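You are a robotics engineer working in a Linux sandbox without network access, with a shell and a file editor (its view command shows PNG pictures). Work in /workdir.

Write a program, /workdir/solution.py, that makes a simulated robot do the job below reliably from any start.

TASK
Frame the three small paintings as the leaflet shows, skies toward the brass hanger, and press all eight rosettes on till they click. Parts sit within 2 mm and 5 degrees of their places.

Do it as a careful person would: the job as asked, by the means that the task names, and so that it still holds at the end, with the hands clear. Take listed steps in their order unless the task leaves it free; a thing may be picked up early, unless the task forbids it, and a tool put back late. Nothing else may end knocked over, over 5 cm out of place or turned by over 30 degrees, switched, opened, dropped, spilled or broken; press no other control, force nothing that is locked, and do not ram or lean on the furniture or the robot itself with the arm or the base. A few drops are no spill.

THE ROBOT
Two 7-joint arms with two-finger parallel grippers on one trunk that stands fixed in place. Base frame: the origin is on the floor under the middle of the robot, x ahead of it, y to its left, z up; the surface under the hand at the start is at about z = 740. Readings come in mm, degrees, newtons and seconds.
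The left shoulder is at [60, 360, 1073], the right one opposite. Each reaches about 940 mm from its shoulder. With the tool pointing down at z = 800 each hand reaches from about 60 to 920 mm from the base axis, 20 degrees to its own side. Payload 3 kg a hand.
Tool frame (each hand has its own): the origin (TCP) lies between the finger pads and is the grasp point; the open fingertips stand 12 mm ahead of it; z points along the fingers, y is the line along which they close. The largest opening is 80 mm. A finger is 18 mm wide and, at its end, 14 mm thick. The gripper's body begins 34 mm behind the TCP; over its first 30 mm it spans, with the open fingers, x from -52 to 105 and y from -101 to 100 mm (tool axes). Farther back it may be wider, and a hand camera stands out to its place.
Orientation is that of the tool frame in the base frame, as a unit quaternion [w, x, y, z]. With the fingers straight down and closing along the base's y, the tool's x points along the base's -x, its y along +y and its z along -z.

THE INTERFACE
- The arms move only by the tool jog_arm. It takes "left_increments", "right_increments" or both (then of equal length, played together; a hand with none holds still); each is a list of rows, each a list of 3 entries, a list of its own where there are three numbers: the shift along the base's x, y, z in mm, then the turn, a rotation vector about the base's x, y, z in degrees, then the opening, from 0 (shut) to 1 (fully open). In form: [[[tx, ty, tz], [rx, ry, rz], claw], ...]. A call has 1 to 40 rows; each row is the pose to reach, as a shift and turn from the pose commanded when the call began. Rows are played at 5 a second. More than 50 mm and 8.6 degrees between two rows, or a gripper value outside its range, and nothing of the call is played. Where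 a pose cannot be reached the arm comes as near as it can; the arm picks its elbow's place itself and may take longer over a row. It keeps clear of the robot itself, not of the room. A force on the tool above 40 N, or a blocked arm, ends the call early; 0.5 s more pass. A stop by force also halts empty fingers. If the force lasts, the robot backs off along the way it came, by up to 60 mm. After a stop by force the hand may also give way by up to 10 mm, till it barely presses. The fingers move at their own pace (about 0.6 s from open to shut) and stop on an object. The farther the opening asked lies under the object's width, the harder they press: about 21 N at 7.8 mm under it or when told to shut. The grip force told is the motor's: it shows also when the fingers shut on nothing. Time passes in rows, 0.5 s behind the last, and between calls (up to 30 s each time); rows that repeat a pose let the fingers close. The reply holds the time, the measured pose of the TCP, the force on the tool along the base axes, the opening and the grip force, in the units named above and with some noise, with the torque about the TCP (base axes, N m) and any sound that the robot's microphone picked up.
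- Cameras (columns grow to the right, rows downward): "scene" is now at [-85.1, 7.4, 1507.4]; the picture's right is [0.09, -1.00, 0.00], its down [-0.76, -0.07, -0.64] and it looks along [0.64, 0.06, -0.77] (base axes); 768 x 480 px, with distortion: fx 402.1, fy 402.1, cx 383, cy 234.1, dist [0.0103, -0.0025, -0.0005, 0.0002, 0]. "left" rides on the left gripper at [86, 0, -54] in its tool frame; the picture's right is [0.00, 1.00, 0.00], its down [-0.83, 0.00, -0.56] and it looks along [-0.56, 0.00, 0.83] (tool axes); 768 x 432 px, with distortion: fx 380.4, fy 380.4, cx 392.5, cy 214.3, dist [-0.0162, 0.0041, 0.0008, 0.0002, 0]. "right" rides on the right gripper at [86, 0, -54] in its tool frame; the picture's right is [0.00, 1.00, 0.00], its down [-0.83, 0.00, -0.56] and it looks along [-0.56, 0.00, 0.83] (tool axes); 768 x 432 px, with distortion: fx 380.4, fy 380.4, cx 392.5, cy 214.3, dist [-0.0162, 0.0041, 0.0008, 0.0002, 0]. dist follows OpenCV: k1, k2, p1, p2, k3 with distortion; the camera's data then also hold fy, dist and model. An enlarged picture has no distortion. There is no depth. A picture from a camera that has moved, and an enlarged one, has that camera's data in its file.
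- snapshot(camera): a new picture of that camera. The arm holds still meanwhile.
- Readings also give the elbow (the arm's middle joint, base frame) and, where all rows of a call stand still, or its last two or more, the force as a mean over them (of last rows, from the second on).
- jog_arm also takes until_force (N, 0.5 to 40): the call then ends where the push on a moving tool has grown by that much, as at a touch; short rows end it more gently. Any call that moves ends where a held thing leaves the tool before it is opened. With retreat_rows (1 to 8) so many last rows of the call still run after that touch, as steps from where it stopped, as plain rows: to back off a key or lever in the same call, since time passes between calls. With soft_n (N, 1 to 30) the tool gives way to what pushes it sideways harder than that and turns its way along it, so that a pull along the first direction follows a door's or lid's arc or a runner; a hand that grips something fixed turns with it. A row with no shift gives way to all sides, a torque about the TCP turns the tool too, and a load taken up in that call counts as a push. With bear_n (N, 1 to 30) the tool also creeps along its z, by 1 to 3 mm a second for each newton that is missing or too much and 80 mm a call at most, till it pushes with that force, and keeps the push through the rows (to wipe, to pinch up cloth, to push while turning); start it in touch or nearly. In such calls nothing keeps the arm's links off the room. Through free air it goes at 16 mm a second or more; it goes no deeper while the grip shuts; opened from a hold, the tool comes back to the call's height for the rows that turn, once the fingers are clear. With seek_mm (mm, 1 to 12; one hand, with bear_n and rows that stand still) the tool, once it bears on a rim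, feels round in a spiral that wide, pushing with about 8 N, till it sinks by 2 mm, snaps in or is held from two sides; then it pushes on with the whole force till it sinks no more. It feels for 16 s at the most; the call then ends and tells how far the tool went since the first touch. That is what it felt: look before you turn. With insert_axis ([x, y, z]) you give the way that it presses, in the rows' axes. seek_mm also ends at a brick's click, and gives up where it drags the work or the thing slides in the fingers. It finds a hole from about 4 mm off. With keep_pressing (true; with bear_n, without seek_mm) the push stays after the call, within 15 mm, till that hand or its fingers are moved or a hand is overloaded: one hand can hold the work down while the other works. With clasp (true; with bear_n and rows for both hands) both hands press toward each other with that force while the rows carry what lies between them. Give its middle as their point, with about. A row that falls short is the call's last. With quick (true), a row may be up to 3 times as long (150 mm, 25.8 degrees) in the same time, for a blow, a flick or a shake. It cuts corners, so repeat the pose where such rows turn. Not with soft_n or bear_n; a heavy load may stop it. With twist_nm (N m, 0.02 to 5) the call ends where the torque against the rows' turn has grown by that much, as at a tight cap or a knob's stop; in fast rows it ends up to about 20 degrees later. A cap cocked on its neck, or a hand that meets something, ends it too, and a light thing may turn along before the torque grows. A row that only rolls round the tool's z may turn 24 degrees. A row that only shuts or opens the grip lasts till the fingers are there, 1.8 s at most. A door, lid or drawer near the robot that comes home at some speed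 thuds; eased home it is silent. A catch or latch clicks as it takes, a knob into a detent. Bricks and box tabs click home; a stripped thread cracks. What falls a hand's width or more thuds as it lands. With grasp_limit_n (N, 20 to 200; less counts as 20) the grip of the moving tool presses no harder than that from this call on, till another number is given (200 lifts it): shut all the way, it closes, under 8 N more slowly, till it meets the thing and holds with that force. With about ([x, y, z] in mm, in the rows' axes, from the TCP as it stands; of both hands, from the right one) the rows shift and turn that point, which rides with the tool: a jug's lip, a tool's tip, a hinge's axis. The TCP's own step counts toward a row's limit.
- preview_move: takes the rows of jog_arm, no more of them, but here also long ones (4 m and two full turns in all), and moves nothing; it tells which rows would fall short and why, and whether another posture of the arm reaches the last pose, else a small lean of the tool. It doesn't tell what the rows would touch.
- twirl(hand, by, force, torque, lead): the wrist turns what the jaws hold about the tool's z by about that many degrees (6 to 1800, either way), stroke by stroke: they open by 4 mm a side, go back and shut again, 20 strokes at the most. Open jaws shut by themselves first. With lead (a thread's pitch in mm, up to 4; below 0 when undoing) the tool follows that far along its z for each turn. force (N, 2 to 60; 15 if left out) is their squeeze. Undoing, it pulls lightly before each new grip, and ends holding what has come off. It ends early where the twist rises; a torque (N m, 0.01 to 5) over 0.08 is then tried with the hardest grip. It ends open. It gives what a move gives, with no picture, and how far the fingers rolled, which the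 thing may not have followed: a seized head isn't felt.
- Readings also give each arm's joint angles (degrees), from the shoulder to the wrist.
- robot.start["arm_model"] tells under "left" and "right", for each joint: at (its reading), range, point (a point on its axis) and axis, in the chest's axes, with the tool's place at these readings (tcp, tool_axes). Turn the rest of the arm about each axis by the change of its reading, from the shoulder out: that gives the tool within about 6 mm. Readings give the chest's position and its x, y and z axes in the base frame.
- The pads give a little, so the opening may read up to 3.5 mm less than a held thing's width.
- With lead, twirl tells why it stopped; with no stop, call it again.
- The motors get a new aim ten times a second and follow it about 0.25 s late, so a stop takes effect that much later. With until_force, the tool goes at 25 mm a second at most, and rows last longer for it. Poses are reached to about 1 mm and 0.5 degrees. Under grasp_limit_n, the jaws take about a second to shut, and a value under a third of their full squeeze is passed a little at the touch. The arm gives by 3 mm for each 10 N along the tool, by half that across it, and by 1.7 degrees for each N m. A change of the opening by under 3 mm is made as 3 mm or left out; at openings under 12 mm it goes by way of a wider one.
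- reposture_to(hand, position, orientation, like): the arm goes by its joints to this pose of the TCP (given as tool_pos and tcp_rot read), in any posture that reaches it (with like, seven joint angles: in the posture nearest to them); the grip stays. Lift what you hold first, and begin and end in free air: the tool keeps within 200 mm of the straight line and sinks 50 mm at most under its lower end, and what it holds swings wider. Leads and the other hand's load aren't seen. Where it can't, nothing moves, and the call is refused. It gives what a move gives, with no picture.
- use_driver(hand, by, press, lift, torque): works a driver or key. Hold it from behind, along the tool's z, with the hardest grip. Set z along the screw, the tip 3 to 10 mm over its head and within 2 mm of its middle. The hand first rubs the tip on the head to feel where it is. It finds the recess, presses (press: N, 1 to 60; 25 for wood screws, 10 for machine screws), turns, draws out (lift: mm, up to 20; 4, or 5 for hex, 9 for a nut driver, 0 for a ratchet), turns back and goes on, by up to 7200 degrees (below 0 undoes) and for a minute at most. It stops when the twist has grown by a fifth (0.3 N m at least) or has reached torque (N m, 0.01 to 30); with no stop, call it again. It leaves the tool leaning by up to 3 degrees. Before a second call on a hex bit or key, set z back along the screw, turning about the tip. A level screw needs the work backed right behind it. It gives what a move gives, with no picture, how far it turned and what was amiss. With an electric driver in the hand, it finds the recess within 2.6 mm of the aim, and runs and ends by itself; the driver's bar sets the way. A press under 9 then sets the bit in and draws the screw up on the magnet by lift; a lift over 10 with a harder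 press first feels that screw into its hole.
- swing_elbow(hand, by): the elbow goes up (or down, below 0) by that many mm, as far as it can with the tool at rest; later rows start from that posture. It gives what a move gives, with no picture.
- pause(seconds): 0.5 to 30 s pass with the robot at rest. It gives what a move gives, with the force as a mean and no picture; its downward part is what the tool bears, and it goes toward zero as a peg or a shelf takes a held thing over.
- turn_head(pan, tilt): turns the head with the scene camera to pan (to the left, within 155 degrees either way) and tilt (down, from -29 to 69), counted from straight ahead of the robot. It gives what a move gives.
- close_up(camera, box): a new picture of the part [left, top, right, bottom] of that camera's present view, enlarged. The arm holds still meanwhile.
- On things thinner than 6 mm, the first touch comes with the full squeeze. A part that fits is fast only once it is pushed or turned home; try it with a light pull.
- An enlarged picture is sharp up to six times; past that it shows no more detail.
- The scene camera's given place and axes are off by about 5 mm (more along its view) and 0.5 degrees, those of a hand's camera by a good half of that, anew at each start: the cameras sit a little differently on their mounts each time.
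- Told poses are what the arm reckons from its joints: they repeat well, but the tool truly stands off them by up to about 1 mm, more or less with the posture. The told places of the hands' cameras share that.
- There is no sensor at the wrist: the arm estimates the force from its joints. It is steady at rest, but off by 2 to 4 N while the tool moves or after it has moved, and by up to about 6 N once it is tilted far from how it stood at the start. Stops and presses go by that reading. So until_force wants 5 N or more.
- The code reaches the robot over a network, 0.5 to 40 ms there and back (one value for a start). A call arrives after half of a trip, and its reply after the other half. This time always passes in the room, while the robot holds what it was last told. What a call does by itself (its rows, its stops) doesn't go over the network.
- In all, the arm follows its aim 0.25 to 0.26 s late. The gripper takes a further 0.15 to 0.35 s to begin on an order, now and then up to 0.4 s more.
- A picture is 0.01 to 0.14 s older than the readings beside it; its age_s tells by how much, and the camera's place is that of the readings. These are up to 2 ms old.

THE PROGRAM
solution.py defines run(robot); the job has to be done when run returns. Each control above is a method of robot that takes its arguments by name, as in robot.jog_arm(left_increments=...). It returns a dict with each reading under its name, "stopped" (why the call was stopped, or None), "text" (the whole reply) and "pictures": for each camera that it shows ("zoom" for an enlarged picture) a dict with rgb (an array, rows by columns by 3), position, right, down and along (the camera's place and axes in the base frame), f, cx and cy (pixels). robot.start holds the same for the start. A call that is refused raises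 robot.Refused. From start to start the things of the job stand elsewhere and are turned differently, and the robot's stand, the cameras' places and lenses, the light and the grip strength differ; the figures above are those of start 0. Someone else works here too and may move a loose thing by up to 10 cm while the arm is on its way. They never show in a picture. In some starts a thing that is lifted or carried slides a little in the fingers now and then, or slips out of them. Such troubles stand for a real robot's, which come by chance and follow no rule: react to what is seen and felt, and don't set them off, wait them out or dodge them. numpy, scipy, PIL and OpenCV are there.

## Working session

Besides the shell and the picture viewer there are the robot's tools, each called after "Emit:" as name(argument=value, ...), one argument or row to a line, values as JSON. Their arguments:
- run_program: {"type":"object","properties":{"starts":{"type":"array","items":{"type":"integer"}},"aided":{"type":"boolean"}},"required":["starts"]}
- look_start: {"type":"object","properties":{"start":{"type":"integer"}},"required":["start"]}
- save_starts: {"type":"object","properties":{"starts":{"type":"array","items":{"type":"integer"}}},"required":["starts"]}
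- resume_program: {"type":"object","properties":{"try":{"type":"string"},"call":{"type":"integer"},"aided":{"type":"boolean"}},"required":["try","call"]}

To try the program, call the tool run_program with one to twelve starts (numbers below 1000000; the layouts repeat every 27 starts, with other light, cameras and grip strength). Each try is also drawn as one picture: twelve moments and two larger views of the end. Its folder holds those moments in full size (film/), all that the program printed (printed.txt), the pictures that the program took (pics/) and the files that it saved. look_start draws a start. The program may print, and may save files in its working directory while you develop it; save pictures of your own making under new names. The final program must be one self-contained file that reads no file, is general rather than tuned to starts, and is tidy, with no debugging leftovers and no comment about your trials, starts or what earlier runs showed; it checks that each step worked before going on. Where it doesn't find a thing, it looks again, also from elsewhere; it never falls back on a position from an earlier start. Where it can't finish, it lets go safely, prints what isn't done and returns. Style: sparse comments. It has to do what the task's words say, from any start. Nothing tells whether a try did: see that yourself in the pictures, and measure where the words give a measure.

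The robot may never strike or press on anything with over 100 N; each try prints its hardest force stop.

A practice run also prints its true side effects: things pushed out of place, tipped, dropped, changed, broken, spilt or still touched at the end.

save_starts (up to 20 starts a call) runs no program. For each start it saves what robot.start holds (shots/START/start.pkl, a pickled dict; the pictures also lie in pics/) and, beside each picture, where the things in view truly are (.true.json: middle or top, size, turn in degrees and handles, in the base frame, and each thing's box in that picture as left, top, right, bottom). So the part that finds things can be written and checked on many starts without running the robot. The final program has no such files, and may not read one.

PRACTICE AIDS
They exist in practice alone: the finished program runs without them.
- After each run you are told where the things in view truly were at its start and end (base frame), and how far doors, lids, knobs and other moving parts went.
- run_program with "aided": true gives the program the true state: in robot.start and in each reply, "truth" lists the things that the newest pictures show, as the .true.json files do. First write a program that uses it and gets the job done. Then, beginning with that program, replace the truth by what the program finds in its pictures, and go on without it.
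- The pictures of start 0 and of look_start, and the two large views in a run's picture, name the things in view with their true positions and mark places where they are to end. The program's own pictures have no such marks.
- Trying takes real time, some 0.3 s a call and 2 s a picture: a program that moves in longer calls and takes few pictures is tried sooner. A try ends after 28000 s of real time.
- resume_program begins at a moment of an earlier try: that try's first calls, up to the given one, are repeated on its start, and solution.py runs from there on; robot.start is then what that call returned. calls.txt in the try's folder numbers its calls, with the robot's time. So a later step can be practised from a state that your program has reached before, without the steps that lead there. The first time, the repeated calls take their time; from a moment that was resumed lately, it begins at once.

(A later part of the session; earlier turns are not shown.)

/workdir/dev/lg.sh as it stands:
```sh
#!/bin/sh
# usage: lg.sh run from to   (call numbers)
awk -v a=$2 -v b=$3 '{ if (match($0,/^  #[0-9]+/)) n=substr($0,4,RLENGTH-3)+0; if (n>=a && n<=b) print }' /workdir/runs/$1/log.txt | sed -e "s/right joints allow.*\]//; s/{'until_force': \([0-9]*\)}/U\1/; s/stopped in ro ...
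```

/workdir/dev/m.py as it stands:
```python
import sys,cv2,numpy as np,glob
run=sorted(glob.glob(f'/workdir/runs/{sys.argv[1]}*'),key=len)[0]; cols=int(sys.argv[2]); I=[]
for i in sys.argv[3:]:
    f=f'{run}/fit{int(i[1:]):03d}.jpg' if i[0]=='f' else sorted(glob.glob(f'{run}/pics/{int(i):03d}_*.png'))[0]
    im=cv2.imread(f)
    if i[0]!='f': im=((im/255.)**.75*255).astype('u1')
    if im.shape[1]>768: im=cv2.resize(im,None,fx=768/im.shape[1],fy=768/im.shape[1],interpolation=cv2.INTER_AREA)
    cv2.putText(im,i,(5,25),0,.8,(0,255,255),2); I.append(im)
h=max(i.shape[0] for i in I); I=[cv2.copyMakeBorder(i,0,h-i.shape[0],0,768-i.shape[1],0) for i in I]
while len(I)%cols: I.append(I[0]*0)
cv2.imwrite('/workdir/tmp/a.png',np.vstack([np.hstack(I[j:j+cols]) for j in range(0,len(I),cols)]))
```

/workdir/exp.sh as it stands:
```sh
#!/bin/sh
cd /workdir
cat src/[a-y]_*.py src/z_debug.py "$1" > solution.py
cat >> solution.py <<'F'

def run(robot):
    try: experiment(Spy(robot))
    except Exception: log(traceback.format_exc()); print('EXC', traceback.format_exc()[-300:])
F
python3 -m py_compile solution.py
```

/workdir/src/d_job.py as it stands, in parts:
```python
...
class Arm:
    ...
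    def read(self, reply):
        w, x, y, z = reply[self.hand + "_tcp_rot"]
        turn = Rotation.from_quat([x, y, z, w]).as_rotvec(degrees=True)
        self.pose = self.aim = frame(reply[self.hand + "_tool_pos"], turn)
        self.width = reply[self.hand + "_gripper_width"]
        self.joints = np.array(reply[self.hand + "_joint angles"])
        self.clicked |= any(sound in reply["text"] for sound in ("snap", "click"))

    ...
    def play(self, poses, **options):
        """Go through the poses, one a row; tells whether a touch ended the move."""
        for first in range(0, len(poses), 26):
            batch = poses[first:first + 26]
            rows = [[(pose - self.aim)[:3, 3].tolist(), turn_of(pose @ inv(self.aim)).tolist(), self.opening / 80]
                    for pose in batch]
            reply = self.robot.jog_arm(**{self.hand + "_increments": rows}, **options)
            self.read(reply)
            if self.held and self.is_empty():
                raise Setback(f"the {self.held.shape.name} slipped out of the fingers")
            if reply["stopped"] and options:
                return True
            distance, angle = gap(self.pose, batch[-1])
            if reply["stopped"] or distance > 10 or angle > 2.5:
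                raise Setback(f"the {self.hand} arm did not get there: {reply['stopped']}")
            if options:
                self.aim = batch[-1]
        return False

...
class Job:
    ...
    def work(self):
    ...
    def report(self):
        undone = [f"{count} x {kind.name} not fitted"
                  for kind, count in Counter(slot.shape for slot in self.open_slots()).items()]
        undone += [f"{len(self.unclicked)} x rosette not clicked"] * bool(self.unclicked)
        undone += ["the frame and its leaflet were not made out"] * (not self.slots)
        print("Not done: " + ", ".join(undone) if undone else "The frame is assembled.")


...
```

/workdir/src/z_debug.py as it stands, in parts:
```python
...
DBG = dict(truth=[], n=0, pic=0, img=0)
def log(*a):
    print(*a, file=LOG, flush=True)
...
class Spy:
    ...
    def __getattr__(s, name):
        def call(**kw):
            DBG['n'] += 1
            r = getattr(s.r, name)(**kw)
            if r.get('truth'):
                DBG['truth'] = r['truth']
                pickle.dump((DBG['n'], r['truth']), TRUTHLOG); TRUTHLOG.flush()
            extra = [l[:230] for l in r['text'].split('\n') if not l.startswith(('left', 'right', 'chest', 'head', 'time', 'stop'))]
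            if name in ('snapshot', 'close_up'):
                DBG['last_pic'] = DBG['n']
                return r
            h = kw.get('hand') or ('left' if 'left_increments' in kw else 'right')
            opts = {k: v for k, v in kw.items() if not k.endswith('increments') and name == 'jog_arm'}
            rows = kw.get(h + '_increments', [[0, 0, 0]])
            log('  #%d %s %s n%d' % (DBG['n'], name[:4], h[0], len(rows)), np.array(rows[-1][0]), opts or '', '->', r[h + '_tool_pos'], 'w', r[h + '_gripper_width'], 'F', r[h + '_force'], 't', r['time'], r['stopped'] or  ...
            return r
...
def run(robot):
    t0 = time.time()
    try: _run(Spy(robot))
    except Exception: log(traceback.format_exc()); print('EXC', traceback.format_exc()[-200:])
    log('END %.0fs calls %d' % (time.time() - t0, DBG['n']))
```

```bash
s=s.replace('''    if part.shape is ROSETTE:
        seat = seat @ flat(yaw=yaw_of(inv(seat) @ part.pose))
    rim =''','''    if part.shape is ROSETTE:
        seat = seat @ flat(yaw=yaw_of(inv(seat) @ part.pose))
    rim =''')
open(p,'w').write(s)
E
python3 - <<'E'
p='/workdir/src/z_debug.py'; s=open(p).read()
i=s.index("def show_plan"); j=s.index("spy(Job, 'survey'")
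s=s[:i]+'''def show_part(p):
    return '%s at %s tip %.0f foot %.1f' % (p.shape.name, np.r_[middle(p), heading(p)], tipping(p), foot_height(p) - TABLE)
def show_plan(s, p, *a):
    return '%s %s -> %s cost %.1f %s tool %s open %.0f grip %s' % (p.act.upper(), show_part(p.part), (p.slot.pose if p.slot else p.goal)[:2, 3], p.cost, p.grasp.hand, np.r_[p.grasp.pose[:3, 3], yaw_of(p.grasp.pose)], p.grasp.opening, turn_of(p.grasp.pose @ DOWN) if p.grasp.grip is None else np.r_[p.grasp.grip[0, 3], p.grasp.grip[2, 3], 180 - lean_of(p.grasp.grip)])
spy(Job, 'choose', show_plan); spy(Job, 'approach', show_plan)
spy(Job, 'examine', lambda s, r, g, eye: '%s guess %s -> %s %s' % (g.shape.name, np.r_[middle(g), heading(g)], r and show_part(s.examined[-1]), true_near(g.shape.name, middle(g))))
def save_fit(view, group, out, blockers):
    DBG['img'] += 1
    im = np.ascontiguousarray((np.clip(view.rgb / 255, 0, 1) ** .75 * 255).astype('u1')[:, :, ::-1])
    P, D = visible_edges(view, group, out, blockers)
    for u, v in view.project(P, out): im[int(round(v)), int(round(u))] = (0, 255, 0)
    cv2.imwrite('fit%03d.jpg' % DBG['img'], im, [1, 88])
_likeliest = likeliest
def likeliest(view, starts, blockers, terrain):
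    t0 = time.time()
    part, q = _likeliest(view, starts, blockers, terrain)
    if part: save_fit(view, [Thing(part.shape, SAME)], part.pose, blockers)
    log('    fit%d likeliest #%d q %.2f' % (DBG['img'], DBG['last_pic'], q), part and show_part(part), '%.1fs' % (time.time() - t0))
    return part, q
'''+s[j:]
s=s.replace('''if f.name not in ('locate_one', '<listcomp>')][-1]''','''if f.name not in ('locate_one', '<listcomp>', 'relocate')][-1]''').replace("extract_stack()[-4:-1]","extract_stack()[-5:-1]")
s=s.replace("if caller not in ('find_parts',):","if caller not in ('find_parts', 'locate_fallen'):")
s=s.replace("'%d loose of %d' % (len(s.loose), len(s.open_slots())))","'%d loose of %d, %d examined' % (len(s.loose), len(s.open_slots()), len(s.examined)))")
s=s.replace("'tool in part %s' % p6(inv(s.held.pose) @ DOWN))","'tool in part %s tip %.0f' % (p6(inv(s.held.pose) @ DOWN), tipping(s.load())))")
open(p,'w').write(s)
E
cd /workdir && ./build.sh && python3 - <<'E'
s=open('/workdir/dev/u7.py').read()
s=s.replace("else: j.loose.append(Thing(p.part.shape,p.goal))","else: j.loose.append(Thing(p.part.shape,p.goal@p.part.pose if p.act=='drag' else p.goal))").replace("(p.goal-p.part.pose)[:2,3]","p.goal[:2,3]")
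open('/workdir/dev/u7.py','w').write(s)
E
cd dev && (python3 u7.py $(seq 0 13) > ../tmp/u7a.txt 2>&1 & python3 u7.py $(seq 14 26) > ../tmp/u7b.txt 2>&1; wait; cat ../tmp/u7a.txt ../tmp/u7b.txt)
```

```text
1712 solution.py
0 Hl Mr F>rp25o20 Fl Ll Ll Sl Sl Sl S>lp18o74 Sl Rr Rr Rr Rr Rr Rr Rrp10 13s
1 Mr Fr Hro30 S>l Ll Ll R>r Sl Sr Sl Slo12 Rl Rr Rr Rr Rr Rr Rr 13s
2 Fr Mr Hrp10o30 R>r Ll Ll Sl Sl Sl Slp10o24 Rl Rr Rr Rr Rr Rr R>rp18 Rr 13s
3 Fr Mr Hl S>l Ll Ll Sl Sl Slo12 Sl Rr Rr Rr Rr Rlp10 Rrp18 R>rp25 Rl 13s
4 Mr Fr H>ro20 Hl Ll Ll Sl Sl Slp10o24 Slp10o24 Rr Rr Rr Rr Rr Rr Rlp10 13s
5 Ml Fl Hlo10 Ll Ll Sl Sl Slp10o24 Slo74 Rl Rr Rr Rrp10 Rlp10 Rrp10 R>rp25 Rl 12s
6 Hr Ml F>rp18o30 Fl Llt7 Ll Sl Sl Sl S>lp18o74t7 Sr Rr Rr Rr Rr Rr Rr Rr 13s
7 Hl Ml Fl R>l Ll Ll R>l Sl Sl Sl Slp10 Rl Rl Rl Rl Rr Rrp18 Rlp10 12s
8 Hro10 Fr Mr S>l R>rp18t7 Ll Ll Sl Sl Sl Sl Rl Rr Rr Rr Rr Rrp10 R>rp25t8 Rr 14s
9 Hr Mr Fr Ll Ll Sl Sl Sl S>lo55 Sr Rr Rr Rr Rr Rr Rr Rlp10 13s
10 Mr Fro10 Hrp10o20 Llo15 Ll Sl Sl Sl Slp10o24 Rr Rr Rrp10 Rr Rr Rrp10 R>rp18 Rl 13s
11 Fr Mr Hro10 Ll Ll Sl Sl Sl Sl Rl Rr Rr Rr Rr Rrp10 Rrp10 14s
12 Mr Hro10 Fl R>r Ll Ll Sl Sl Sl Slp18o24 Rl Rr Rr Rr Rr Rrp10 R>rp25 Rr 12s
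13 Fr Mr Hro10 Ll Ll Sl Sl Sl Slp10o24 Rl Rr Rr Rr Rr Rrp10 DRAGr35[-89. -16.] Rrp10 13s
14 Hl Ml Fl Ll Ll Sl Sl Sl Slp10o24 Rl Rr Rr Rr Rr Rrp10 Rrp18 12s
15 Fr Hl M>rp10o10t9 Ml Ll Ll Sl Slo12 Slp10o24 S>lp10o55t9 Sl Rl Rr Rr Rr Rr Rl Rlp10 13s
16 Mr Fr Hl Ll Ll Sl Sl Sl Slo12 Rl Rr Rl Rr Rrp10 Rrp10 Rrp18 11s
17 Mr Hro10 Fr R>r Ll Ll R>l Sl Sl Sl Sl Rl Rl Rr Rr Rr Rr Rrp18 12s
18 Mr Fr Hrp10o20 S>l Ll Ll Sl Sl Sl Sl Rl Rr Rr Rr Rr Rr Rrp10 12s
19 Fr Mr Hro10 S>l Ll Ll R>r Sl Sr Slp10o12 Slp10o24 Rl Rr Rr Rr Rl Rrp10 Rlp10 12s
20 Ml Hlo20 Frp10o30 Ll Ll R>l Sl Sl Slp10o12 Slo74 Rl Rl Rl Rr Rr Rrp10 Rrp10 12s
21 Mr Hl Fro30 Ll Llp10o15 R>l Sl Slo12 Slo24 Slp18o24 Rl Rl Rr Rrp10 Rr Rrp18 Rrp18 10s
22 Fro10 Hrp10o20 DRAGm28[-57. -69.] Mr Ll Llo15 R>lp10 Sl Sl Slo24 DRAGs28[-34. -83.] Sro24 Rl Rl Rr Rr Rrp10 Rr Rrp18 11s
23 Mr Fro30 Hrp10o30 R>l Ll Ll Sl Sl Slo24 Slp10o24 Rl Rl Rl Rr Rr Rr Rlp10 11s
24 Mr Fro20 Hlo10 Ll Ll R>l Sl Slp10t4 Sl Sl Rl Rl Rr Rr Rr Rl Rlp10 14s
25 Hr Fr Mr R>rp18t7 Ll Llp10o15 Sl Sl Slo12 Slp10o24 Rr Rr Rr Rr Rr Rr Rrp10 13s
26 Mr Fro30 Hrp10o30 Ll Ll R>r Sl Slo12 Sl Slp10 Rl Rl Rr Rrp10 Rr Rr Rrp18 12s
```

```bash
cd /workdir && cat > exp/e21.py <<'E'

class Dropper:
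    """Opens the jaws in mid-carry now and then."""
    def __init__(s, robot, p): s.r = robot; s.start = robot.start; s.Refused = robot.Refused; s.p = p; s.job = None; s.armed = False
    def __getattr__(s, name): return getattr(s.r, name)
    def jog_arm(s, **kw):
        h = 'left' if 'left_increments' in kw else 'right'
        arm, rows = s.job.arms[h], kw[h + '_increments']
        if s.armed and arm.held and len(kw) == 1 and len(rows) >= 5:
            s.armed = False
            k = int(s.rng.integers(1, len(rows) + 1)) if s.rng.random() < .5 else len(rows) - int(s.rng.integers(1, 5))
            w = min(1, (arm.width + 14) / 80)
            rows = rows[:k] + [[r[0], r[1], w] for r in (rows[k:] + rows[-1:] * 3)[:3]]
            r = s.r.jog_arm(**{h + '_increments': rows})
            s.r.jog_arm(**{h + '_increments': [[[0, 0, 25], [0, 0, 0], w]] * 2})
            log('INJECTED DROP', arm.held.shape.name, r[h + '_tool_pos'])
            return s.r.jog_arm(**{h + '_increments': [[[0, 0, 0], [0, 0, 0], 0]] * 4})
        return s.r.jog_arm(**kw)

def experiment(robot):
    robot = Dropper(robot, 0.5)
    job = robot.job = Job(robot)
    robot.rng = np.random.default_rng(int(robot.start['left_tool_pos'][0] * 10))
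    pick = job.pick
    last = [-1]
    def picked(arm, plan):
        pick(arm, plan)
        if plan.act == 'fit' and last[0] != len(job.placed):
            last[0] = len(job.placed)
            robot.armed = robot.rng.random() < robot.p
    job.pick = picked
    t0 = time.time()
    job.work(); job.report()
    log('END %.0fs calls %d' % (time.time() - t0, DBG['n']))
E
./exp.sh exp/e21.py
```

```text
(no output)
```

Emit:
run_program(
  starts=[1,7],
  aided=true,
)

```text
start 1: the program ran to its end; ended at 1709 s after 967 calls; force stops 0; side effects: none; picture: runs/018_start1/film.png
truly, at the start (base frame, mm): small hill painting middle [868.0, -358.0, 744.0], turned 98.0 degrees; small field painting middle [499.0, -421.0, 744.0], turned 152.0 degrees; small moor painting middle [477.0, -274.0, 744.0], turned 24.0 degrees; long frame rail middle [458.0, 284.0, 749.0], turned -2.0 degrees; long frame rail middle [455.0, 98.0, 749.0], turned -62.0 degrees; short frame rail middle [697.0, 150.0, 749.0], turned 4.0 degrees; short frame rail middle [786.0, 238.0, 749.0], turned 15.0 degrees; short frame rail middle [821.0, 356.0, 749.0], turned 7.0 degrees; short frame rail middle [527.0, 411.0, 749.0], turned 92.0 degrees; brass rosette middle [565.0, -134.0, 747.0], turned 168.0 degrees; brass rosette middle [562.0, -262.0, 747.0], turned 157.0 degrees; brass rosette middle [678.0, -198.0, 747.0], turned 128.0 degrees; brass rosette middle [759.0, -417.0, 747.0], turned -11.0 degrees; brass rosette middle [727.0, -246.0, 747.0], turned -122.0 degrees; brass rosette middle [588.0, -361.0, 747.0], turned 59.0 degrees; brass rosette middle [786.0, -283.0, 747.0], turned 80.0 degrees
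truly, at the end (base frame, mm): small hill painting middle [659.0, 55.0, 750.0], turned -90.0 degrees; small field painting middle [660.0, -20.0, 750.0], turned -90.0 degrees; small moor painting middle [659.0, -95.0, 750.0], turned -90.0 degrees; long frame rail middle [610.0, -20.0, 758.0], turned -90.0 degrees; long frame rail middle [709.0, -20.0, 758.0], turned -90.0 degrees; short frame rail middle [659.0, -133.0, 758.0], turned -180.0 degrees; short frame rail middle [659.0, -58.0, 758.0], turned 0.0 degrees; short frame rail middle [659.0, 17.0, 758.0], turned 0.0 degrees; short frame rail middle [659.0, 92.0, 758.0], turned -180.0 degrees; brass rosette middle [710.0, 92.0, 774.0], turned -162.0 degrees; brass rosette middle [710.0, 17.0, 774.0], turned 162.0 degrees; brass rosette middle [610.0, -133.0, 774.0], turned 53.0 degrees; brass rosette middle [610.0, 92.0, 774.0], turned 0.0 degrees; brass rosette middle [710.0, -58.0, 774.0], turned 158.0 degrees; brass rosette middle [610.0, -58.0, 774.0], turned 57.0 degrees; brass rosette middle [610.0, 17.0, 774.0], turned 86.0 degrees
103 the hill painting slipped out of the fingers
270 the short rail slipped out of the fingers
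315 the short rail slipped out of the fingers
355 the rosette does not lie as it seemed to
378 the rosette does not lie as it seemed to
399 the short rail does not lie as it seemed to
473 the short rail slipped out of the fingers
678 the rosette slipped out of the fingers
787 the rosette slipped out of the fingers
899 the rosette slipped out of the fingers
The frame is assembled.

start 7: the program ran to its end; ended at 1776 s after 885 calls; force stops 2, the hardest at 42 N; side effects: none; picture: runs/018_start7/film.png
truly, at the start (base frame, mm): small hill painting middle [389.0, -65.0, 744.0], turned -109.0 degrees; small field painting middle [495.0, -188.0, 744.0], turned -158.0 degrees; small moor painting middle [488.0, 158.0, 744.0], turned -124.0 degrees; long frame rail middle [543.0, 407.0, 749.0], turned 100.0 degrees; long frame rail middle [613.0, 510.0, 749.0], turned -90.0 degrees; short frame rail middle [737.0, 358.0, 749.0], turned 2.0 degrees; short frame rail middle [804.0, 448.0, 749.0], turned 1.0 degrees; short frame rail middle [726.0, 524.0, 749.0], turned -21.0 degrees; short frame rail middle [798.0, 632.0, 749.0], turned -174.0 degrees; brass rosette middle [624.0, -44.0, 747.0], turned 110.0 degrees; brass rosette middle [615.0, -132.0, 747.0], turned 36.0 degrees; brass rosette middle [815.0, 49.0, 747.0], turned 117.0 degrees; brass rosette middle [652.0, -198.0, 747.0], turned 124.0 degrees; brass rosette middle [559.0, 38.0, 747.0], turned 114.0 degrees; brass rosette middle [836.0, -133.0, 747.0], turned -177.0 degrees; brass rosette middle [602.0, 16.0, 747.0], turned -143.0 degrees
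truly, at the end (base frame, mm): small hill painting middle [551.0, 221.0, 757.0], turned -58.0 degrees; small field painting middle [591.0, 157.0, 757.0], turned -58.0 degrees; small moor painting middle [632.0, 94.0, 757.0], turned -57.0 degrees; long frame rail middle [634.0, 184.0, 765.0], turned 123.0 degrees; long frame rail middle [550.0, 131.0, 765.0], turned -57.0 degrees; short frame rail middle [572.0, 189.0, 765.0], turned 32.0 degrees; short frame rail middle [652.0, 62.0, 765.0], turned 33.0 degrees; short frame rail middle [612.0, 126.0, 765.0], turned 33.0 degrees; short frame rail middle [531.0, 252.0, 765.0], turned -147.0 degrees; brass rosette middle [624.0, -44.0, 747.0], turned 110.0 degrees; brass rosette middle [615.0, -132.0, 747.0], turned 36.0 degrees; brass rosette middle [815.0, 49.0, 747.0], turned 117.0 degrees; brass rosette middle [652.0, -198.0, 747.0], turned 124.0 degrees; brass rosette middle [533.0, 176.0, 781.0], turned 128.0 degrees; brass rosette middle [836.0, -133.0, 747.0], turned -177.0 degrees; brass rosette middle [509.0, 224.0, 781.0], turned 12.0 degrees
74 the moor painting slipped out of the fingers
111 the left arm did not get there: stopped in row 3 (left hand): the held thing left the tool; the commanded pose is now the measured one
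112 the moor painting slipped out of the fingers
206 the long rail slipped out of the fingers
335 the short rail slipped out of the fingers
432 the short rail slipped out of the fingers
501 the short rail slipped out of the fingers
547 the rosette slipped out of the fingers
567 the left arm did not get there: stopped in row 5 (left hand): the force on the tool passed its limit at 42 N (the readings are from after the stop); the commanded pose is now the measured one
568 the rosette slipped out of the fingers
585 the rosette is not where it was
605 the rosette does not lie as it seemed to
620 the rosette does not lie as it seemed to
638 the rosette is not where it was
684 the rosette does not lie as it seemed to
695 the rosette does not lie as it seemed to
719 the frame cannot be made out
779 the rosette does not lie as it seemed to
826 the rosette is not where it was
883 the rosette does not lie as it seemed to
Not done: 8 x rosette not fitted
```

```bash
cd /workdir && grep -E "INJECT|SETBACK|^examine|^approach|likeliest" runs/018_start1/log.txt | sed 's/  */ /g' | cut -c1-190 | grep -v "^approach FIT"
```

```text
 fit24 likeliest #33 q 0.95 short rail at [526.68 411.28 748.73 92.38] tip 0 foot -0.2 3.6s
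 fit25 likeliest #33 q 0.95 short rail at [526.7 411.23 748.69 92.45] tip 0 foot -0.2 1.1s
examine short rail guess [532. 413. 749. 91.] -> short rail at [526.39 411.19 749. 92.45] tip 0 foot 0.0 truth [527.0, 411.0, 749.0] yaw 92.0 tilt 0 z [740.0, 758.0] (11.7s)
INJECTED DROP hill painting [716.1, -14.2, 799.6]
SETBACK the hill painting slipped out of the fingers
 fit53 likeliest #112 q 0.94 hill painting at [724.03 -25.52 754.63 -28.43] tip 0 foot 21.2 0.6s
 fit54 likeliest #112 q 0.94 hill painting at [724.03 -25.52 754.63 -28.43] tip 0 foot 21.2 0.2s
examine hill painting guess [740. -23. 744.5 -35. ] -> hill painting at [723.63 -25.69 755.34 -28.43] tip 0 foot 21.9 truth [723.0, -26.0, 755.0] yaw -117.0 tilt 12 z [740.0, 770.0] (9.3s)
approach SET_ASIDE hill painting at [722.14 -25.65 755.15 -28.23] tip 0 foot 21.5 -> [455. -75.] cost 3.7 left tool [709.03 -14.05 771.38 -27.09] open 67 grip [-20. 17.58 10. ] (12.1s)
approach SET_ASIDE short rail at [696.2 150.6 749. 4.52] tip 0 foot 0.0 -> [455. -50.] cost 0.7 left tool [696.97 150.78 760.5 4.52] open 40 grip [ 0. 20.5 0. ] (14.3s)
approach SET_ASIDE rosette at [ 566.2 -133.49 746.7 5.94] tip 0 foot 0.0 -> [530. -25.] cost 0.4 right tool [ 566.29 -133.22 755. 23.94] open 36 grip [ 0. 15. 0.] (12.9s)
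INJECTED DROP short rail [743.8, 139.9, 801.5]
SETBACK the short rail slipped out of the fingers
INJECTED DROP short rail [536.0, -80.5, 795.0]
SETBACK the short rail slipped out of the fingers
 fit122 likeliest #324 q 0.95 short rail at [529. -75.76 751.75 97.32] tip 34 foot 12.3 2.5s
 fit123 likeliest #324 q 0.95 short rail at [529. -75.76 751.75 97.35] tip 34 foot 12.4 0.8s
examine short rail guess [528. -79. 749. 98.] -> short rail at [528.23 -76.15 753.03 97.35] tip 34 foot 13.6 truth [526.0, -77.0, 751.0] yaw -83.0 tilt 24 z [738.0, 764.0] (12.2s)
 fit124 likeliest #326 q 0.54 rosette at [ 580.18 -116.75 756.1 5.08] tip 97 foot 27.1 2.3s
 fit125 likeliest #327 q 0.47 rosette at [ 578.88 -117.5 758.49 -0.28] tip 94 foot 30.2 1.1s
 fit126 likeliest #329 q 0.79 rosette at [ 547.62 -118.48 789.05 -91.99] tip 78 foot 61.0 2.2s
 fit127 likeliest #330 q 0.73 rosette at [ 544.42 -107.69 791.17 -81.24] tip 78 foot 61.0 1.4s
examine rosette guess [ 584. -107. 746.7 0. ] -> rosette at [ 544.42 -107.69 791.17 -81.24] tip 78 foot 61.0 truth [527.0, -26.0, 747.0] yaw 162.0 tilt 0 z [740.0, 753.0] (22.1s)
approach SET_ASIDE short rail at [527.87 -78.35 753.04 96.72] tip 24 foot 11.4 -> [531.4 50.17] cost 2.2 right tool [524.81 -65. 761.29 96.72] open 43 grip [12. 16.85 23.97] (13.0s)
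SETBACK the rosette does not lie as it seemed to
 fit133 likeliest #362 q 0.52 rosette at [ 557.95 -99.81 758.11 -118.05] tip 128 foot 33.1 2.2s
 fit134 likeliest #363 q 0.36 rosette at [569.55 -94.61 767.13 95.71] tip 71 foot 37.1 1.0s
 fit135 likeliest #365 q 0.06 rosette at [ 561.29 -109.34 747.04 -117.24] tip 33 foot 7.7 2.0s
examine rosette guess [ 544.42 -107.69 791.17 -81.24] -> False truth [528.0, -26.0, 747.0] yaw 162.0 tilt 0 z [740.0, 753.0] (22.0s)
 fit136 likeliest #367 q 0.63 rosette at [525.84 -27.2 750.64 -3.85] tip 27 foot 11.0 2.0s
 fit137 likeliest #368 q 0.48 rosette at [525.8 -25.83 746.73 -71.87] tip 42 foot 9.0 0.9s
 fit138 likeliest #370 q 0.71 rosette at [513.68 -28.92 749.59 -78.61] tip 90 foot 21.7 2.2s
 fit139 likeliest #371 q 0.72 rosette at [513.1 -27.12 750.23 -83.22] tip 88 foot 21.8 1.1s
examine rosette guess [512. -23. 746.7 0. ] -> rosette at [513.02 -26.83 749.66 -83.22] tip 88 foot 21.3 truth [528.0, -26.0, 747.0] yaw 162.0 tilt 0 z [740.0, 753.0] (20.0s)
SETBACK the rosette does not lie as it seemed to
 fit142 likeliest #386 q 0.56 rosette at [ 517. -29.32 747.7 -179.89] tip 75 foot 15.8 2.4s
 fit143 likeliest #387 q 0.48 rosette at [ 528.04 -25.44 750.07 -179.83] tip 2 foot 3.7 1.2s
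 fit144 likeliest #389 q 0.57 rosette at [515.55 -11.47 762.66 90.68] tip 101 foot 34.4 2.3s
 fit145 likeliest #390 q 0.57 rosette at [515.03 -8.13 760.07 89.54] tip 100 foot 31.6 1.2s
examine rosette guess [513.02 -26.83 749.66 -83.22] -> False truth [528.0, -26.0, 747.0] yaw 162.0 tilt 0 z [740.0, 753.0] (24.3s)
 fit146 likeliest #392 q 0.62 rosette at [520.1 -28.31 743.66 176.43] tip 75 foot 13.1 2.4s
 fit147 likeliest #393 q 0.67 rosette at [ 531.76 -23.28 742.91 -179.89] tip 1 foot -3.7 1.4s
examine rosette guess [512. -23. 746.7 0. ] -> rosette at [ 529.16 -24.6 746.7 -179.89] tip 0 foot 0.0 truth [528.0, -26.0, 747.0] yaw 162.0 tilt 0 z [740.0, 753.0] (9.8s)
SETBACK the short rail does not lie as it seemed to
 fit150 likeliest #407 q 0.96 short rail at [529.65 48.3 756.19 91.26] tip 0 foot 14.6 3.0s
 fit151 likeliest #407 q 0.96 short rail at [529.66 48.3 756.18 91.25] tip 0 foot 14.7 0.9s
examine short rail guess [540.53 54.12 749. 97.33] -> short rail at [529.55 48.39 756.4 91.25] tip 0 foot 14.9 truth [531.0, 48.0, 756.0] yaw -89.0 tilt 5 z [740.0, 772.0] (12.4s)
approach SET_ASIDE short rail at [528.97 48.43 755.89 91.28] tip 0 foot 13.8 -> [530. 125.] cost 0.6 left tool [529.39 48.42 767.35 -88.72] open 40 grip [ 0. 20.5 0. ] (11.1s)
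 fit156 likeliest #430 q 0.95 short rail at [820.47 356.11 748.95 6.96] tip 0 foot 0.3 3.1s
 fit157 likeliest #430 q 0.95 short rail at [820.5 356.02 748.93 6.97] tip 1 foot 0.4 1.0s
examine short rail guess [832. 361. 749. 7.] -> short rail at [820.17 355.91 749. 6.97] tip 0 foot 0.0 truth [821.0, 356.0, 749.0] yaw 7.0 tilt 0 z [740.0, 758.0] (12.0s)
INJECTED DROP short rail [662.1, 20.0, 804.3]
SETBACK the short rail slipped out of the fingers
 fit172 likeliest #482 q 0.93 short rail at [648.29 54.76 776.18 170.86] tip 0 foot 27.6 2.4s
 fit173 likeliest #482 q 0.93 short rail at [648.29 54.75 776.16 170.87] tip 0 foot 27.6 0.8s
examine short rail guess [692. 57. 749. 168.] -> short rail at [648.29 54.75 776.16 170.87] tip 0 foot 27.6 truth [649.0, 54.0, 776.0] yaw 171.0 tilt 0 z [767.0, 785.0] (8.7s)
approach SET_ASIDE short rail at [648.31 54.9 776.26 170.93] tip 0 foot 27.7 -> [530. 125.] cost 0.6 left tool [649.63 54.89 787.76 -9.07] open 40 grip [ 0. 20.5 0. ] (10.4s)
INJECTED DROP rosette [709.5, 17.1, 798.6]
SETBACK the rosette slipped out of the fingers
 fit231 likeliest #687 q 0.77 rosette at [711.79 6.85 769.18 80.76] tip 136 foot 43.5 1.5s
 fit232 likeliest #688 q 0.91 rosette at [707.68 8.4 775.64 -33.34] tip 29 foot 36.2 1.1s
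examine rosette guess [736. 13. 746.7 0. ] -> rosette at [707.68 8.4 775.64 -33.34] tip 29 foot 36.2 truth [707.0, 9.0, 777.0] yaw -129.0 tilt 29 z [765.0, 790.0] (11.4s)
approach SET_ASIDE rosette at [708.7 11.21 775.99 -33.76] tip 27 foot 36.1 -> [530. -25.] cost 2.1 right tool [709.11 12.43 783.99 79.21] open 36 grip [-1.56 13.83 27. ] (10.8s)
 fit236 likeliest #714 q 0.87 rosette at [530.06 -24.6 743.43 10.8 ] tip 1 foot -3.1 2.4s
 fit237 likeliest #715 q 0.94 rosette at [529.74 -24.55 743.91 11.22] tip 0 foot -2.7 1.1s
examine rosette guess [524. -23. 746.7 0. ] -> rosette at [528.12 -25.44 746.7 11.22] tip 0 foot 0.0 truth [527.0, -26.0, 747.0] yaw 173.0 tilt 0 z [740.0, 753.0] (12.2s)
INJECTED DROP rosette [708.1, -57.1, 797.9]
SETBACK the rosette slipped out of the fingers
 fit255 likeliest #795 q 0.82 rosette at [702.59 -56.46 770.98 74.69] tip 151 foot 43.2 1.7s
 fit256 likeliest #796 q 0.87 rosette at [701.04 -55.54 775.24 -72.82] tip 24 foot 34.1 1.4s
examine rosette guess [724. -59. 746.7 0. ] -> rosette at [701.04 -55.54 775.24 -72.82] tip 24 foot 34.1 truth [699.0, -57.0, 777.0] yaw 160.0 tilt 24 z [765.0, 788.0] (18.7s)
approach SET_ASIDE rosette at [699.85 -56.36 776.23 -72.56] tip 25 foot 35.4 -> [530. -25.] cost 2.0 right tool [700.62 -56.22 784.23 4.55] open 36 grip [ 0.84 13.94 25.26] (20.6s)
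 fit260 likeliest #821 q 0.88 rosette at [532.51 -23.72 743.46 14.13] tip 1 foot -3.1 2.9s
 fit261 likeliest #822 q 0.94 rosette at [532.17 -23.59 744.13 14.03] tip 0 foot -2.5 1.2s
examine rosette guess [528. -23. 746.7 0. ] -> rosette at [530.68 -24.42 746.7 14.03] tip 0 foot 0.0 truth [529.0, -25.0, 747.0] yaw 176.0 tilt 0 z [740.0, 753.0] (19.0s)
INJECTED DROP rosette [708.7, -131.5, 805.7]
SETBACK the rosette slipped out of the fingers
 fit281 likeliest #907 q 0.84 rosette at [ 705.57 -130.31 774.51 -38.77] tip 28 foot 35.2 1.4s
 fit282 likeliest #908 q 0.83 rosette at [ 705.34 -131.28 776.14 -108.41] tip 36 foot 37.8 1.3s
examine rosette guess [ 732. -135. 746.7 0. ] -> rosette at [ 705.34 -131.28 776.14 -108.41] tip 36 foot 37.8 truth [703.0, -132.0, 778.0] yaw 20.0 tilt 36 z [765.0, 791.0] (10.4s)
approach SET_ASIDE rosette at [ 704.79 -132.45 775.54 -108.06] tip 32 foot 36.5 -> [530. -25.] cost 2.2 right tool [ 706.48 -132.06 783.54 -3.43] open 36 grip [-1.25 13.48 32.07] (11.5s)
 fit286 likeliest #934 q 0.90 rosette at [533.19 -23.97 743.44 -15.64] tip 1 foot -3.1 2.7s
 fit287 likeliest #935 q 0.90 rosette at [533.07 -23.89 743.89 -15.38] tip 0 foot -2.7 1.5s
examine rosette guess [528. -23. 746.7 0. ] -> rosette at [531.45 -24.77 746.7 -15.38] tip 0 foot 0.0 truth [610.0, -58.0, 774.0] yaw 57.0 tilt 0 z [767.0, 781.0] (20.5s)
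```

```bash
cd /workdir && sh dev/lg.sh 018_start7 535 586 230
```

```text
 #535 jog_ l n1 [-0.78 0.23 -0.1 ] -> [528.4, 173.8, 825.1] w 80.0 F [-0.6, 0.9, 1.0] t 957.5 
 fit182 inspect rosette q 0.75 d [-0.21 0.84 -0.25 0.02 0. -0.2 ] at [529.01 175.27 739.75 -0.3 ] truth [529.0, 176.0, 747.0] yaw -53.0 tilt 0 z [740.0, 753.0]
 #537 jog_ l n5 [ 0.45 1.47 -50.1 ] -> [529.3, 175.4, 774.4] w 36.5 F [-1.0, 0.1, 0.8] t 959.8 
 #538 jog_ l n2 [-0.45 -0.13 0.6 ] U8 -> [529.3, 175.5, 775.6] w 36.5 F [-1.2, 0.1, 1.0] t 960.7 
 fit183 approach rosette q 0.90 d [ 0.59 0.06 -0.5 0. 0.05 0.39] at [529.43 175.32 739.5 0.09] truth [529.0, 176.0, 747.0] yaw -53.0 tilt 0 z [740.0, 753.0]
approach FIT rosette at [528.85 175.27 746.7 -0.3 ] tip 0 foot 0.0 -> [-50. 112.5] cost 0.0 left tool [528.92 175.32 755. -0.3 ] open 36 grip [ 0. 15. 0.] (11.2s)
 #540 jog_ l n7 [ 0.07 0.06 -20. ] U7 -> [529.3, 176.1, 755.3] w 36.5 F [0.7, 0.3, 1.7] t 962.7 
 #541 jog_ l n3 [0.38 0.78 0.3 ] -> [529.3, 176.0, 755.3] w 19.2 F [0.7, 0.2, 1.7] t 963.9 
 #542 jog_ l n3 [ 0. 0. 12.] -> [528.9, 176.4, 766.8] w 19.2 F [-0.3, 0.6, 0.9] t 965.0 
 fit184 measure_load rosette q 0.87 d [ 0.76 0.19 -0.66 0.17 0.26 -0.57] at [529.62 176.62 751.14 -0.57] 
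measure_load tool in part [-0.79 -0.18 15.65 -0.17 -0.26 0.57] tip 0 (0.9s)
 #545 jog_ l n9 [ 78.7 116.64 33.26] -> [608.0, 293.2, 800.6] w 33.1 F [0.2, 0.6, 1.7] t 967.5 
 #546 jog_ l n2 [ 0 0 25] -> [607.9, 293.0, 826.0] w 33.1 F [-0.1, 0.1, -0.3] t 968.4 
INJECTED DROP rosette [608.0, 293.2, 800.6]
 #547 jog_ l n4 [0 0 0] -> [607.7, 293.4, 825.8] w 0.0 F [-0.4, 0.3, -0.3] t 970.3 
SETBACK the rosette slipped out of the fingers
 #548 jog_ l n3 [ 0. 0. 34.2] -> [607.1, 293.5, 860.4] w 0.0 F [0.7, -0.5, 0.4] t 971.5 
 #549 jog_ l n23 [-257.1 356.5 139.6] -> [350.9, 649.2, 999.5] w 79.8 F [0.4, 1.5, 0.8] t 977.4 
 #552 jog_ l n23 [ 248.35 -361.16 -145.8 ] -> [598.8, 288.5, 853.5] w 79.8 F [-0.2, 2.1, 1.9] t 982.8 
 fit185 likeliest #553 q 0.86 rosette at [ 601.24 282.94 772.31 -153.52] tip 9 foot 27.8 1.5s
 fit186 likeliest #554 q 0.87 rosette at [ 601.68 282.88 771.85 -144.71] tip 0 foot 25.2 1.3s
examine rosette guess [624. 293. 746.7 0. ] -> rosette at [ 601.68 282.88 771.85 -144.71] tip 0 foot 25.2 truth [601.0, 284.0, 774.0] yaw -54.0 tilt 0 z [767.0, 780.0] (8.8s)
 #555 jog_ l n2 [0. 0. 6.5] -> [599.0, 288.9, 860.1] w 79.8 F [-0.7, 2.3, 0.3] t 986.6 
 #556 jog_ l n23 [-249. 361.1 139.9] -> [349.7, 649.4, 1000.2] w 79.8 F [0.0, -1.1, 0.5] t 991.8 
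survey 8 loose of 8, 1 examined (22.4s)
choose SET_ASIDE rosette at [ 601.68 282.88 771.85 -144.71] tip 0 foot 25.2 -> [530. 175.] cost 0.4 left tool [601.73 282.84 780.15 -0.71] open 36 grip [ 0. 15. 0.] (0.4s)
 #557 jog_ l n24 [ 252.45 -366.96 -150.05] -> [601.7, 282.7, 850.4] w 79.8 F [-0.7, 2.5, 1.3] t 997.5 
 fit187 inspect rosette q 0.71 d [-0.09 -0.22 -0.1 -0.71 -0.34 0.17] at [ 601.5 283.2 765.05 -144.55] truth [601.0, 284.0, 774.0] yaw -54.0 tilt 0 z [767.0, 780.0]
 #559 jog_ l n9 [ 1.56 2.32 -50.35] -> [604.0, 284.8, 799.5] w 29.4 F [-0.9, 0.7, 1.6] t 1001.2 
 #560 jog_ l n2 [-0.74 0.22 0.55] U8 -> [602.8, 284.5, 800.8] w 29.4 F [-0.4, 1.0, 0.7] t 1002.1 
 fit188 approach rosette q 0.74 d [ 1.05 0.39 0.99 1.49 -0.05 -0.47] at [ 600.98 282.11 766.04 -145. ] truth [601.0, 284.0, 774.0] yaw -54.0 tilt 0 z [767.0, 780.0]
approach SET_ASIDE rosette at [ 601.62 283.11 771.75 -144.54] tip 1 foot 25.3 -> [530. 175.] cost 1.7 left tool [603.43 283.47 780.05 -36.54] open 29 grip [ 0. 15. 0.] (9.7s)
 #562 jog_ l n7 [ 0.18 -1.55 -20. ] U7 -> [603.5, 283.6, 780.5] w 29.4 F [-0.8, 0.5, 0.6] t 1004.2 
 #563 jog_ l n3 [0.07 0.13 0.45] -> [603.7, 283.9, 780.8] w 23.0 F [0.3, 1.8, 0.9] t 1005.3 
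 #564 jog_ l n3 [ 0. 0. 12.] -> [603.9, 283.6, 791.4] w 23.0 F [-0.1, -0.8, -3.3] t 1006.4 
 fit189 measure_load rosette q 0.68 d [-0.64 -2.75 0.92 -0.69 0.75 -3.48] at [601.35 281.91 777.34 -40.29] 
measure_load tool in part [ 0.41 2.72 14.12 0.69 -0.75 3.48] tip 2 (1.1s)
 #567 jog_ l n10 [ -73.49 -105.88 -25.28] -> [585.4, 274.8, 798.2] w 18.2 F [-1.0, 0.4, 0.0] t 1008.1 stopped in row 5 (left hand): the force on the tool passed its limit at 42 N (the readings are from after the stop); the command
SETBACK the left arm did not get there: stopped in row 5 (left hand): the force on the tool passed its limit at 42 N (the readings are from after the stop); the commanded pose is now the measured one
 #568 jog_ l n8 [-54.99 -97.08 -32.08] -> [541.4, 192.2, 785.6] w 0.0 F [1.7, 0.9, 6.1] t 1010.5 stopped in row 8 (left hand): the force on the tool passed its limit at 40 N (the readings are from after the stop); the commanded po
SETBACK the rosette slipped out of the fingers
 #569 jog_ l n4 [ 0. 0. 74.4] -> [540.6, 192.7, 859.9] w 0.0 F [-1.1, 0.4, -0.9] t 1011.9 
 #570 jog_ l n26 [-190.6 457.3 140.1] -> [350.3, 649.9, 999.3] w 80.0 F [0.5, 0.6, -0.2] t 1018.2 
 #573 jog_ l n26 [ 350.65 -385.19 -145.6 ] -> [701.5, 264.5, 854.2] w 80.0 F [-0.6, 1.4, 2.3] t 1024.2 
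 #574 jog_ l n1 [-0.55 0.21 -0.5 ] -> [700.5, 264.8, 853.3] w 80.0 F [-0.1, 1.0, 2.1] t 1024.9 
 fit190 likeliest #575 q 0.97 rosette at [730.96 265.94 753.76 91.11] tip 53 foot 17.9 1.8s
 fit191 likeliest #576 q 0.95 rosette at [728.17 255.98 752.35 -99.98] tip 128 foot 26.1 0.8s
examine rosette guess [728. 269. 746.7 0. ] -> rosette at [728.17 255.98 752.35 -99.98] tip 128 foot 26.1 truth [560.0, 261.0, 781.0] yaw -2.0 tilt 0 z [774.0, 787.0] (9.2s)
 #577 jog_ l n2 [0. 0. 6.7] -> [700.1, 264.6, 860.0] w 80.0 F [0.0, 0.6, 0.6] t 1028.5 
 #578 jog_ l n26 [-350.1 385.4 140. ] -> [350.4, 650.6, 1000.0] w 80.0 F [0.9, 0.0, 1.5] t 1034.3 
 #579 jog_ l n1 [-0.4 -0.6 0. ] -> [350.3, 649.6, 1000.3] w 80.0 F [0.5, 0.6, 1.6] t 1035.0 
survey 8 loose of 8, 1 examined (23.0s)
choose DRAG rosette at [728.17 255.98 752.35 -99.98] tip 128 foot 26.1 -> [84.08 32.11] cost 12.9 left tool [736.96 251.63 771.25 2.13] open 0 grip [-1.2 -6.9 2.21] (1.2s)
 #580 jog_ l n26 [ 363.68 -381.41 -153.43] -> [713.9, 268.8, 847.6] w 80.0 F [0.0, 2.0, 0.0] t 1042.0 
 #581 jog_ l n2 [ 14.63 -15.87 -6.87] -> [728.1, 252.1, 839.6] w 80.0 F [-2.2, 1.6, 1.6] t 1042.9 
 fit192 inspect rosette q 0.95 d [-0.95 -0.8 0.09 -0. 0.43 4.58] at [734.01 256.67 755.64 59.87] truth [560.0, 261.0, 781.0] yaw -2.0 tilt 0 z [774.0, 787.0]
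 #583 jog_ l n21 [ 17.42 2.72 -45.06] -> [745.7, 255.3, 795.1] w 40.1 F [0.3, 1.8, 1.4] t 1049.2 
 #584 jog_ l n2 [-0.18 -0.48 -7.33] U8 -> [745.7, 254.3, 787.4] w 40.1 F [0.8, 1.6, 1.6] t 1050.2 
 fit193 approach rosette q 0.28 d [-0.3 4.21 -2.15 2.26 -3.41 4.76] at [735.4 258.26 757.07 54.86] truth [560.0, 261.0, 781.0] yaw -2.0 tilt 0 z [774.0, 787.0]
SETBACK the rosette is not where it was
 #586 jog_ l n4 [ 0.18 -0.52 72.23] -> [745.3, 253.7, 860.3] w 40.1 F [-0.2, 0.2, -0.4] t 1051.7 
```

View /workdir/runs/018_start7/film.png

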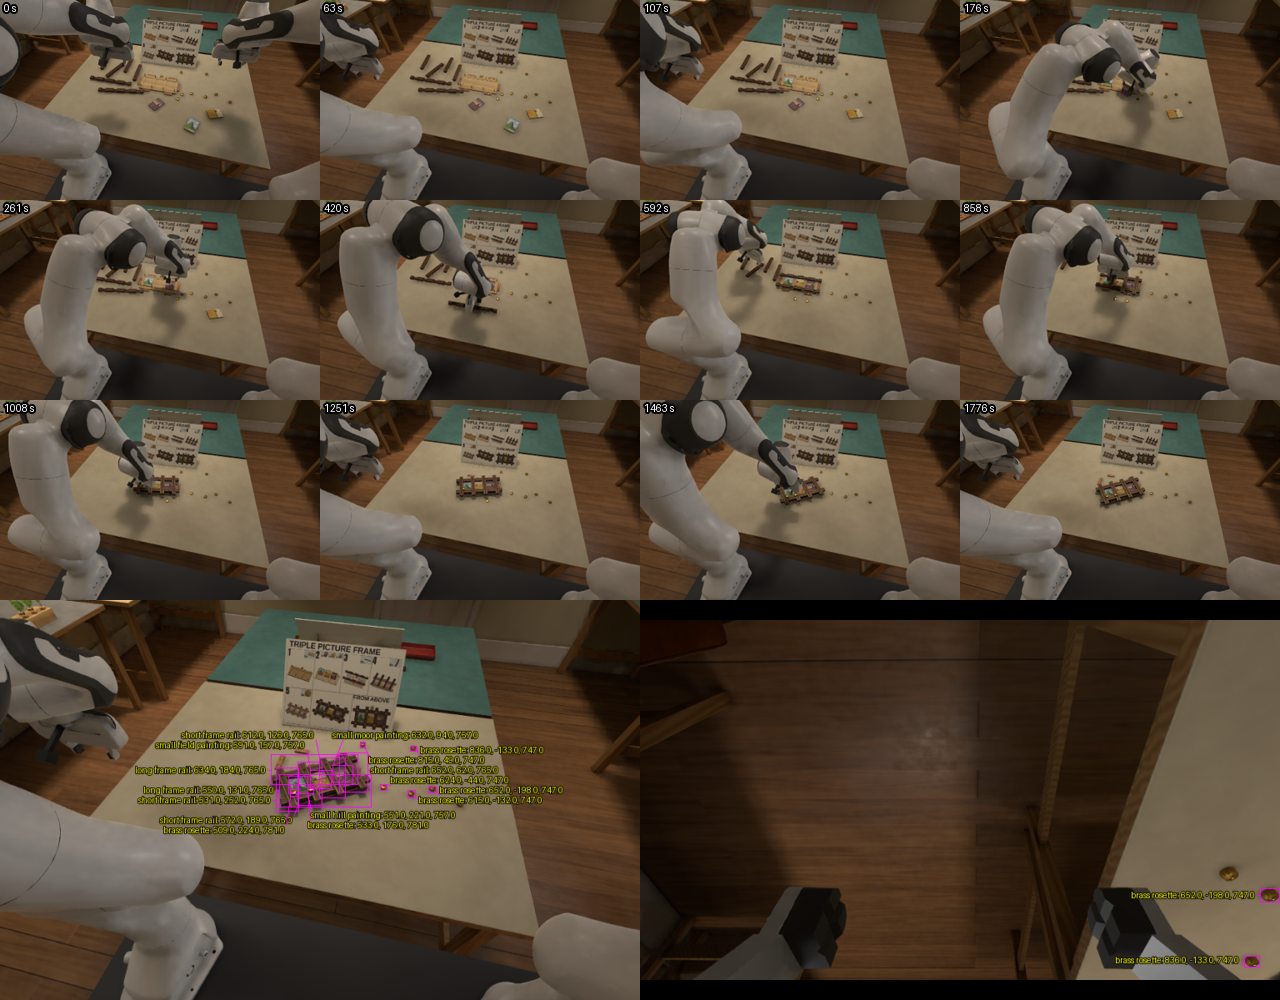

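```bash
cd /workdir && python3 dev/m.py 018_start7 2 f188 f190 f191 f193 && cp tmp/a.png tmp/b.png && python3 dev/m.py 018_start1 2 f127 f139 f231 f232; grep -E "INJECT|SETBACK|^examine|^approach|likeliest" runs/018_start7/log.txt | sed 's/  */ /g' | cut -c1-190 | grep -v "^approach FIT" | head -32
```

```text
INJECTED DROP moor painting [657.5, 104.3, 800.1]
SETBACK the moor painting slipped out of the fingers
 fit40 likeliest #82 q 0.95 moor painting at [600.47 117.25 765.32 -6.28] tip 0 foot 38.8 0.6s
 fit41 likeliest #82 q 0.95 moor painting at [600.46 117.25 765.33 -6.28] tip 0 foot 38.8 0.2s
examine moor painting guess [620. 117. 744.5 -9. ] -> moor painting at [602.76 116.22 761.49 -6.28] tip 0 foot 35.0 truth [601.0, 117.0, 766.0] yaw -92.0 tilt 27 z [745.0, 787.0] (9.7s)
approach SET_ASIDE moor painting at [600.12 117.51 765.67 -6.3 ] tip 0 foot 39.2 -> [505. 175.] cost 5.7 left tool [628.45 111.53 781.9 -3.1 ] open 66 grip [30. 17.58 10. ] (11.7s)
SETBACK the left arm did not get there: stopped in row 3 (left hand): the held thing left the tool; the commanded pose is now the measured one
SETBACK the moor painting slipped out of the fingers
 fit49 likeliest #118 q 0.98 moor painting at [502.59 174.54 744.2 -89.49] tip 0 foot -0.1 0.6s
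 fit50 likeliest #118 q 0.98 moor painting at [502.59 174.54 744.19 -89.49] tip 0 foot -0.1 0.2s
examine moor painting guess [504.7 175.2 756.6 -90. ] -> moor painting at [502.3 174.66 744.5 -89.49] tip 0 foot 0.0 truth [503.0, 174.0, 744.0] yaw -179.0 tilt 0 z [740.0, 749.0] (6.8s)
approach SET_ASIDE rosette at [601.66 14.59 746.7 18.57] tip 0 foot 0.0 -> [530. 175.] cost 0.4 left tool [601.95 14.56 755. -89.43] open 36 grip [ 0. 15. 0.] (14.7s)
INJECTED DROP long rail [709.1, 178.3, 804.8]
SETBACK the long rail slipped out of the fingers
 fit80 likeliest #214 q 0.92 long rail at [695.76 184.03 767.65 89.29] tip 63 foot 34.5 4.2s
 fit81 likeliest #214 q 0.92 long rail at [695.76 184.03 767.65 89.3 ] tip 63 foot 34.6 1.4s
examine long rail guess [720. 189. 749. 88.] -> long rail at [695.76 184.03 767.65 89.3 ] tip 63 foot 34.6 truth [696.0, 184.0, 767.0] yaw 90.0 tilt 63 z [752.0, 782.0] (14.2s)
approach SET_ASIDE long rail at [695.83 183.36 768.26 89.27] tip 63 foot 35.5 -> [461.7 175.02] cost 2.0 left tool [695.02 183.86 770.76 -90.73] open 41 grip [ 0. 11.04 63.08] (13.2s)
 fit89 likeliest #235 q 0.85 long rail at [449.18 175.54 751.97 89.92] tip 90 foot 24.2 4.6s
 fit90 likeliest #235 q 0.85 long rail at [449.18 175.54 751.97 89.92] tip 90 foot 24.2 1.4s
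examine long rail guess [448. 181. 749. 88.] -> long rail at [449.02 175.61 752.22 89.92] tip 90 foot 24.4 truth [450.0, 175.0, 752.0] yaw 91.0 tilt 90 z [740.0, 764.0] (13.3s)
approach ROLL long rail at [449.76 174.51 752.14 89.91] tip 90 foot 24.2 -> [38. -0.06] cost 0.0 left tool [422.76 173.89 771.5 -90.09] open 0 grip [ -0. -0. -90.09] (11.3s)
approach SET_ASIDE rosette at [558.32 38.79 746.7 -12.62] tip 0 foot 0.0 -> [530. 100.] cost 0.5 left tool [558.71 38.24 755. -12.62] open 36 grip [ 0. 15. 0.] (14.5s)
INJECTED DROP short rail [659.3, 66.8, 802.2]
SETBACK the short rail slipped out of the fingers
 fit123 likeliest #344 q 0.95 short rail at [665.87 108.28 776.22 -2.63] tip 0 foot 27.3 2.4s
 fit124 likeliest #344 q 0.94 short rail at [665.86 108.27 776.22 -2.63] tip 0 foot 27.3 0.8s
examine short rail guess [712. 113. 749. 0.] -> short rail at [665.86 108.27 776.22 -2.63] tip 0 foot 27.3 truth [666.0, 108.0, 776.0] yaw -2.0 tilt 0 z [767.0, 785.0] (11.8s)
approach SET_ASIDE short rail at [665.98 108.2 776.42 -2.6 ] tip 0 foot 27.5 -> [455. 175.] cost 0.7 left tool [665.73 107.75 787.92 -2.6 ] open 40 grip [ 0. 20.5 0. ] (12.7s)
INJECTED DROP short rail [672.2, 217.1, 802.4]
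SETBACK the short rail slipped out of the fingers
 fit151 likeliest #440 q 0.89 short rail at [659.74 216.47 758.65 -0.64] tip 1 foot 10.4 2.8s
```

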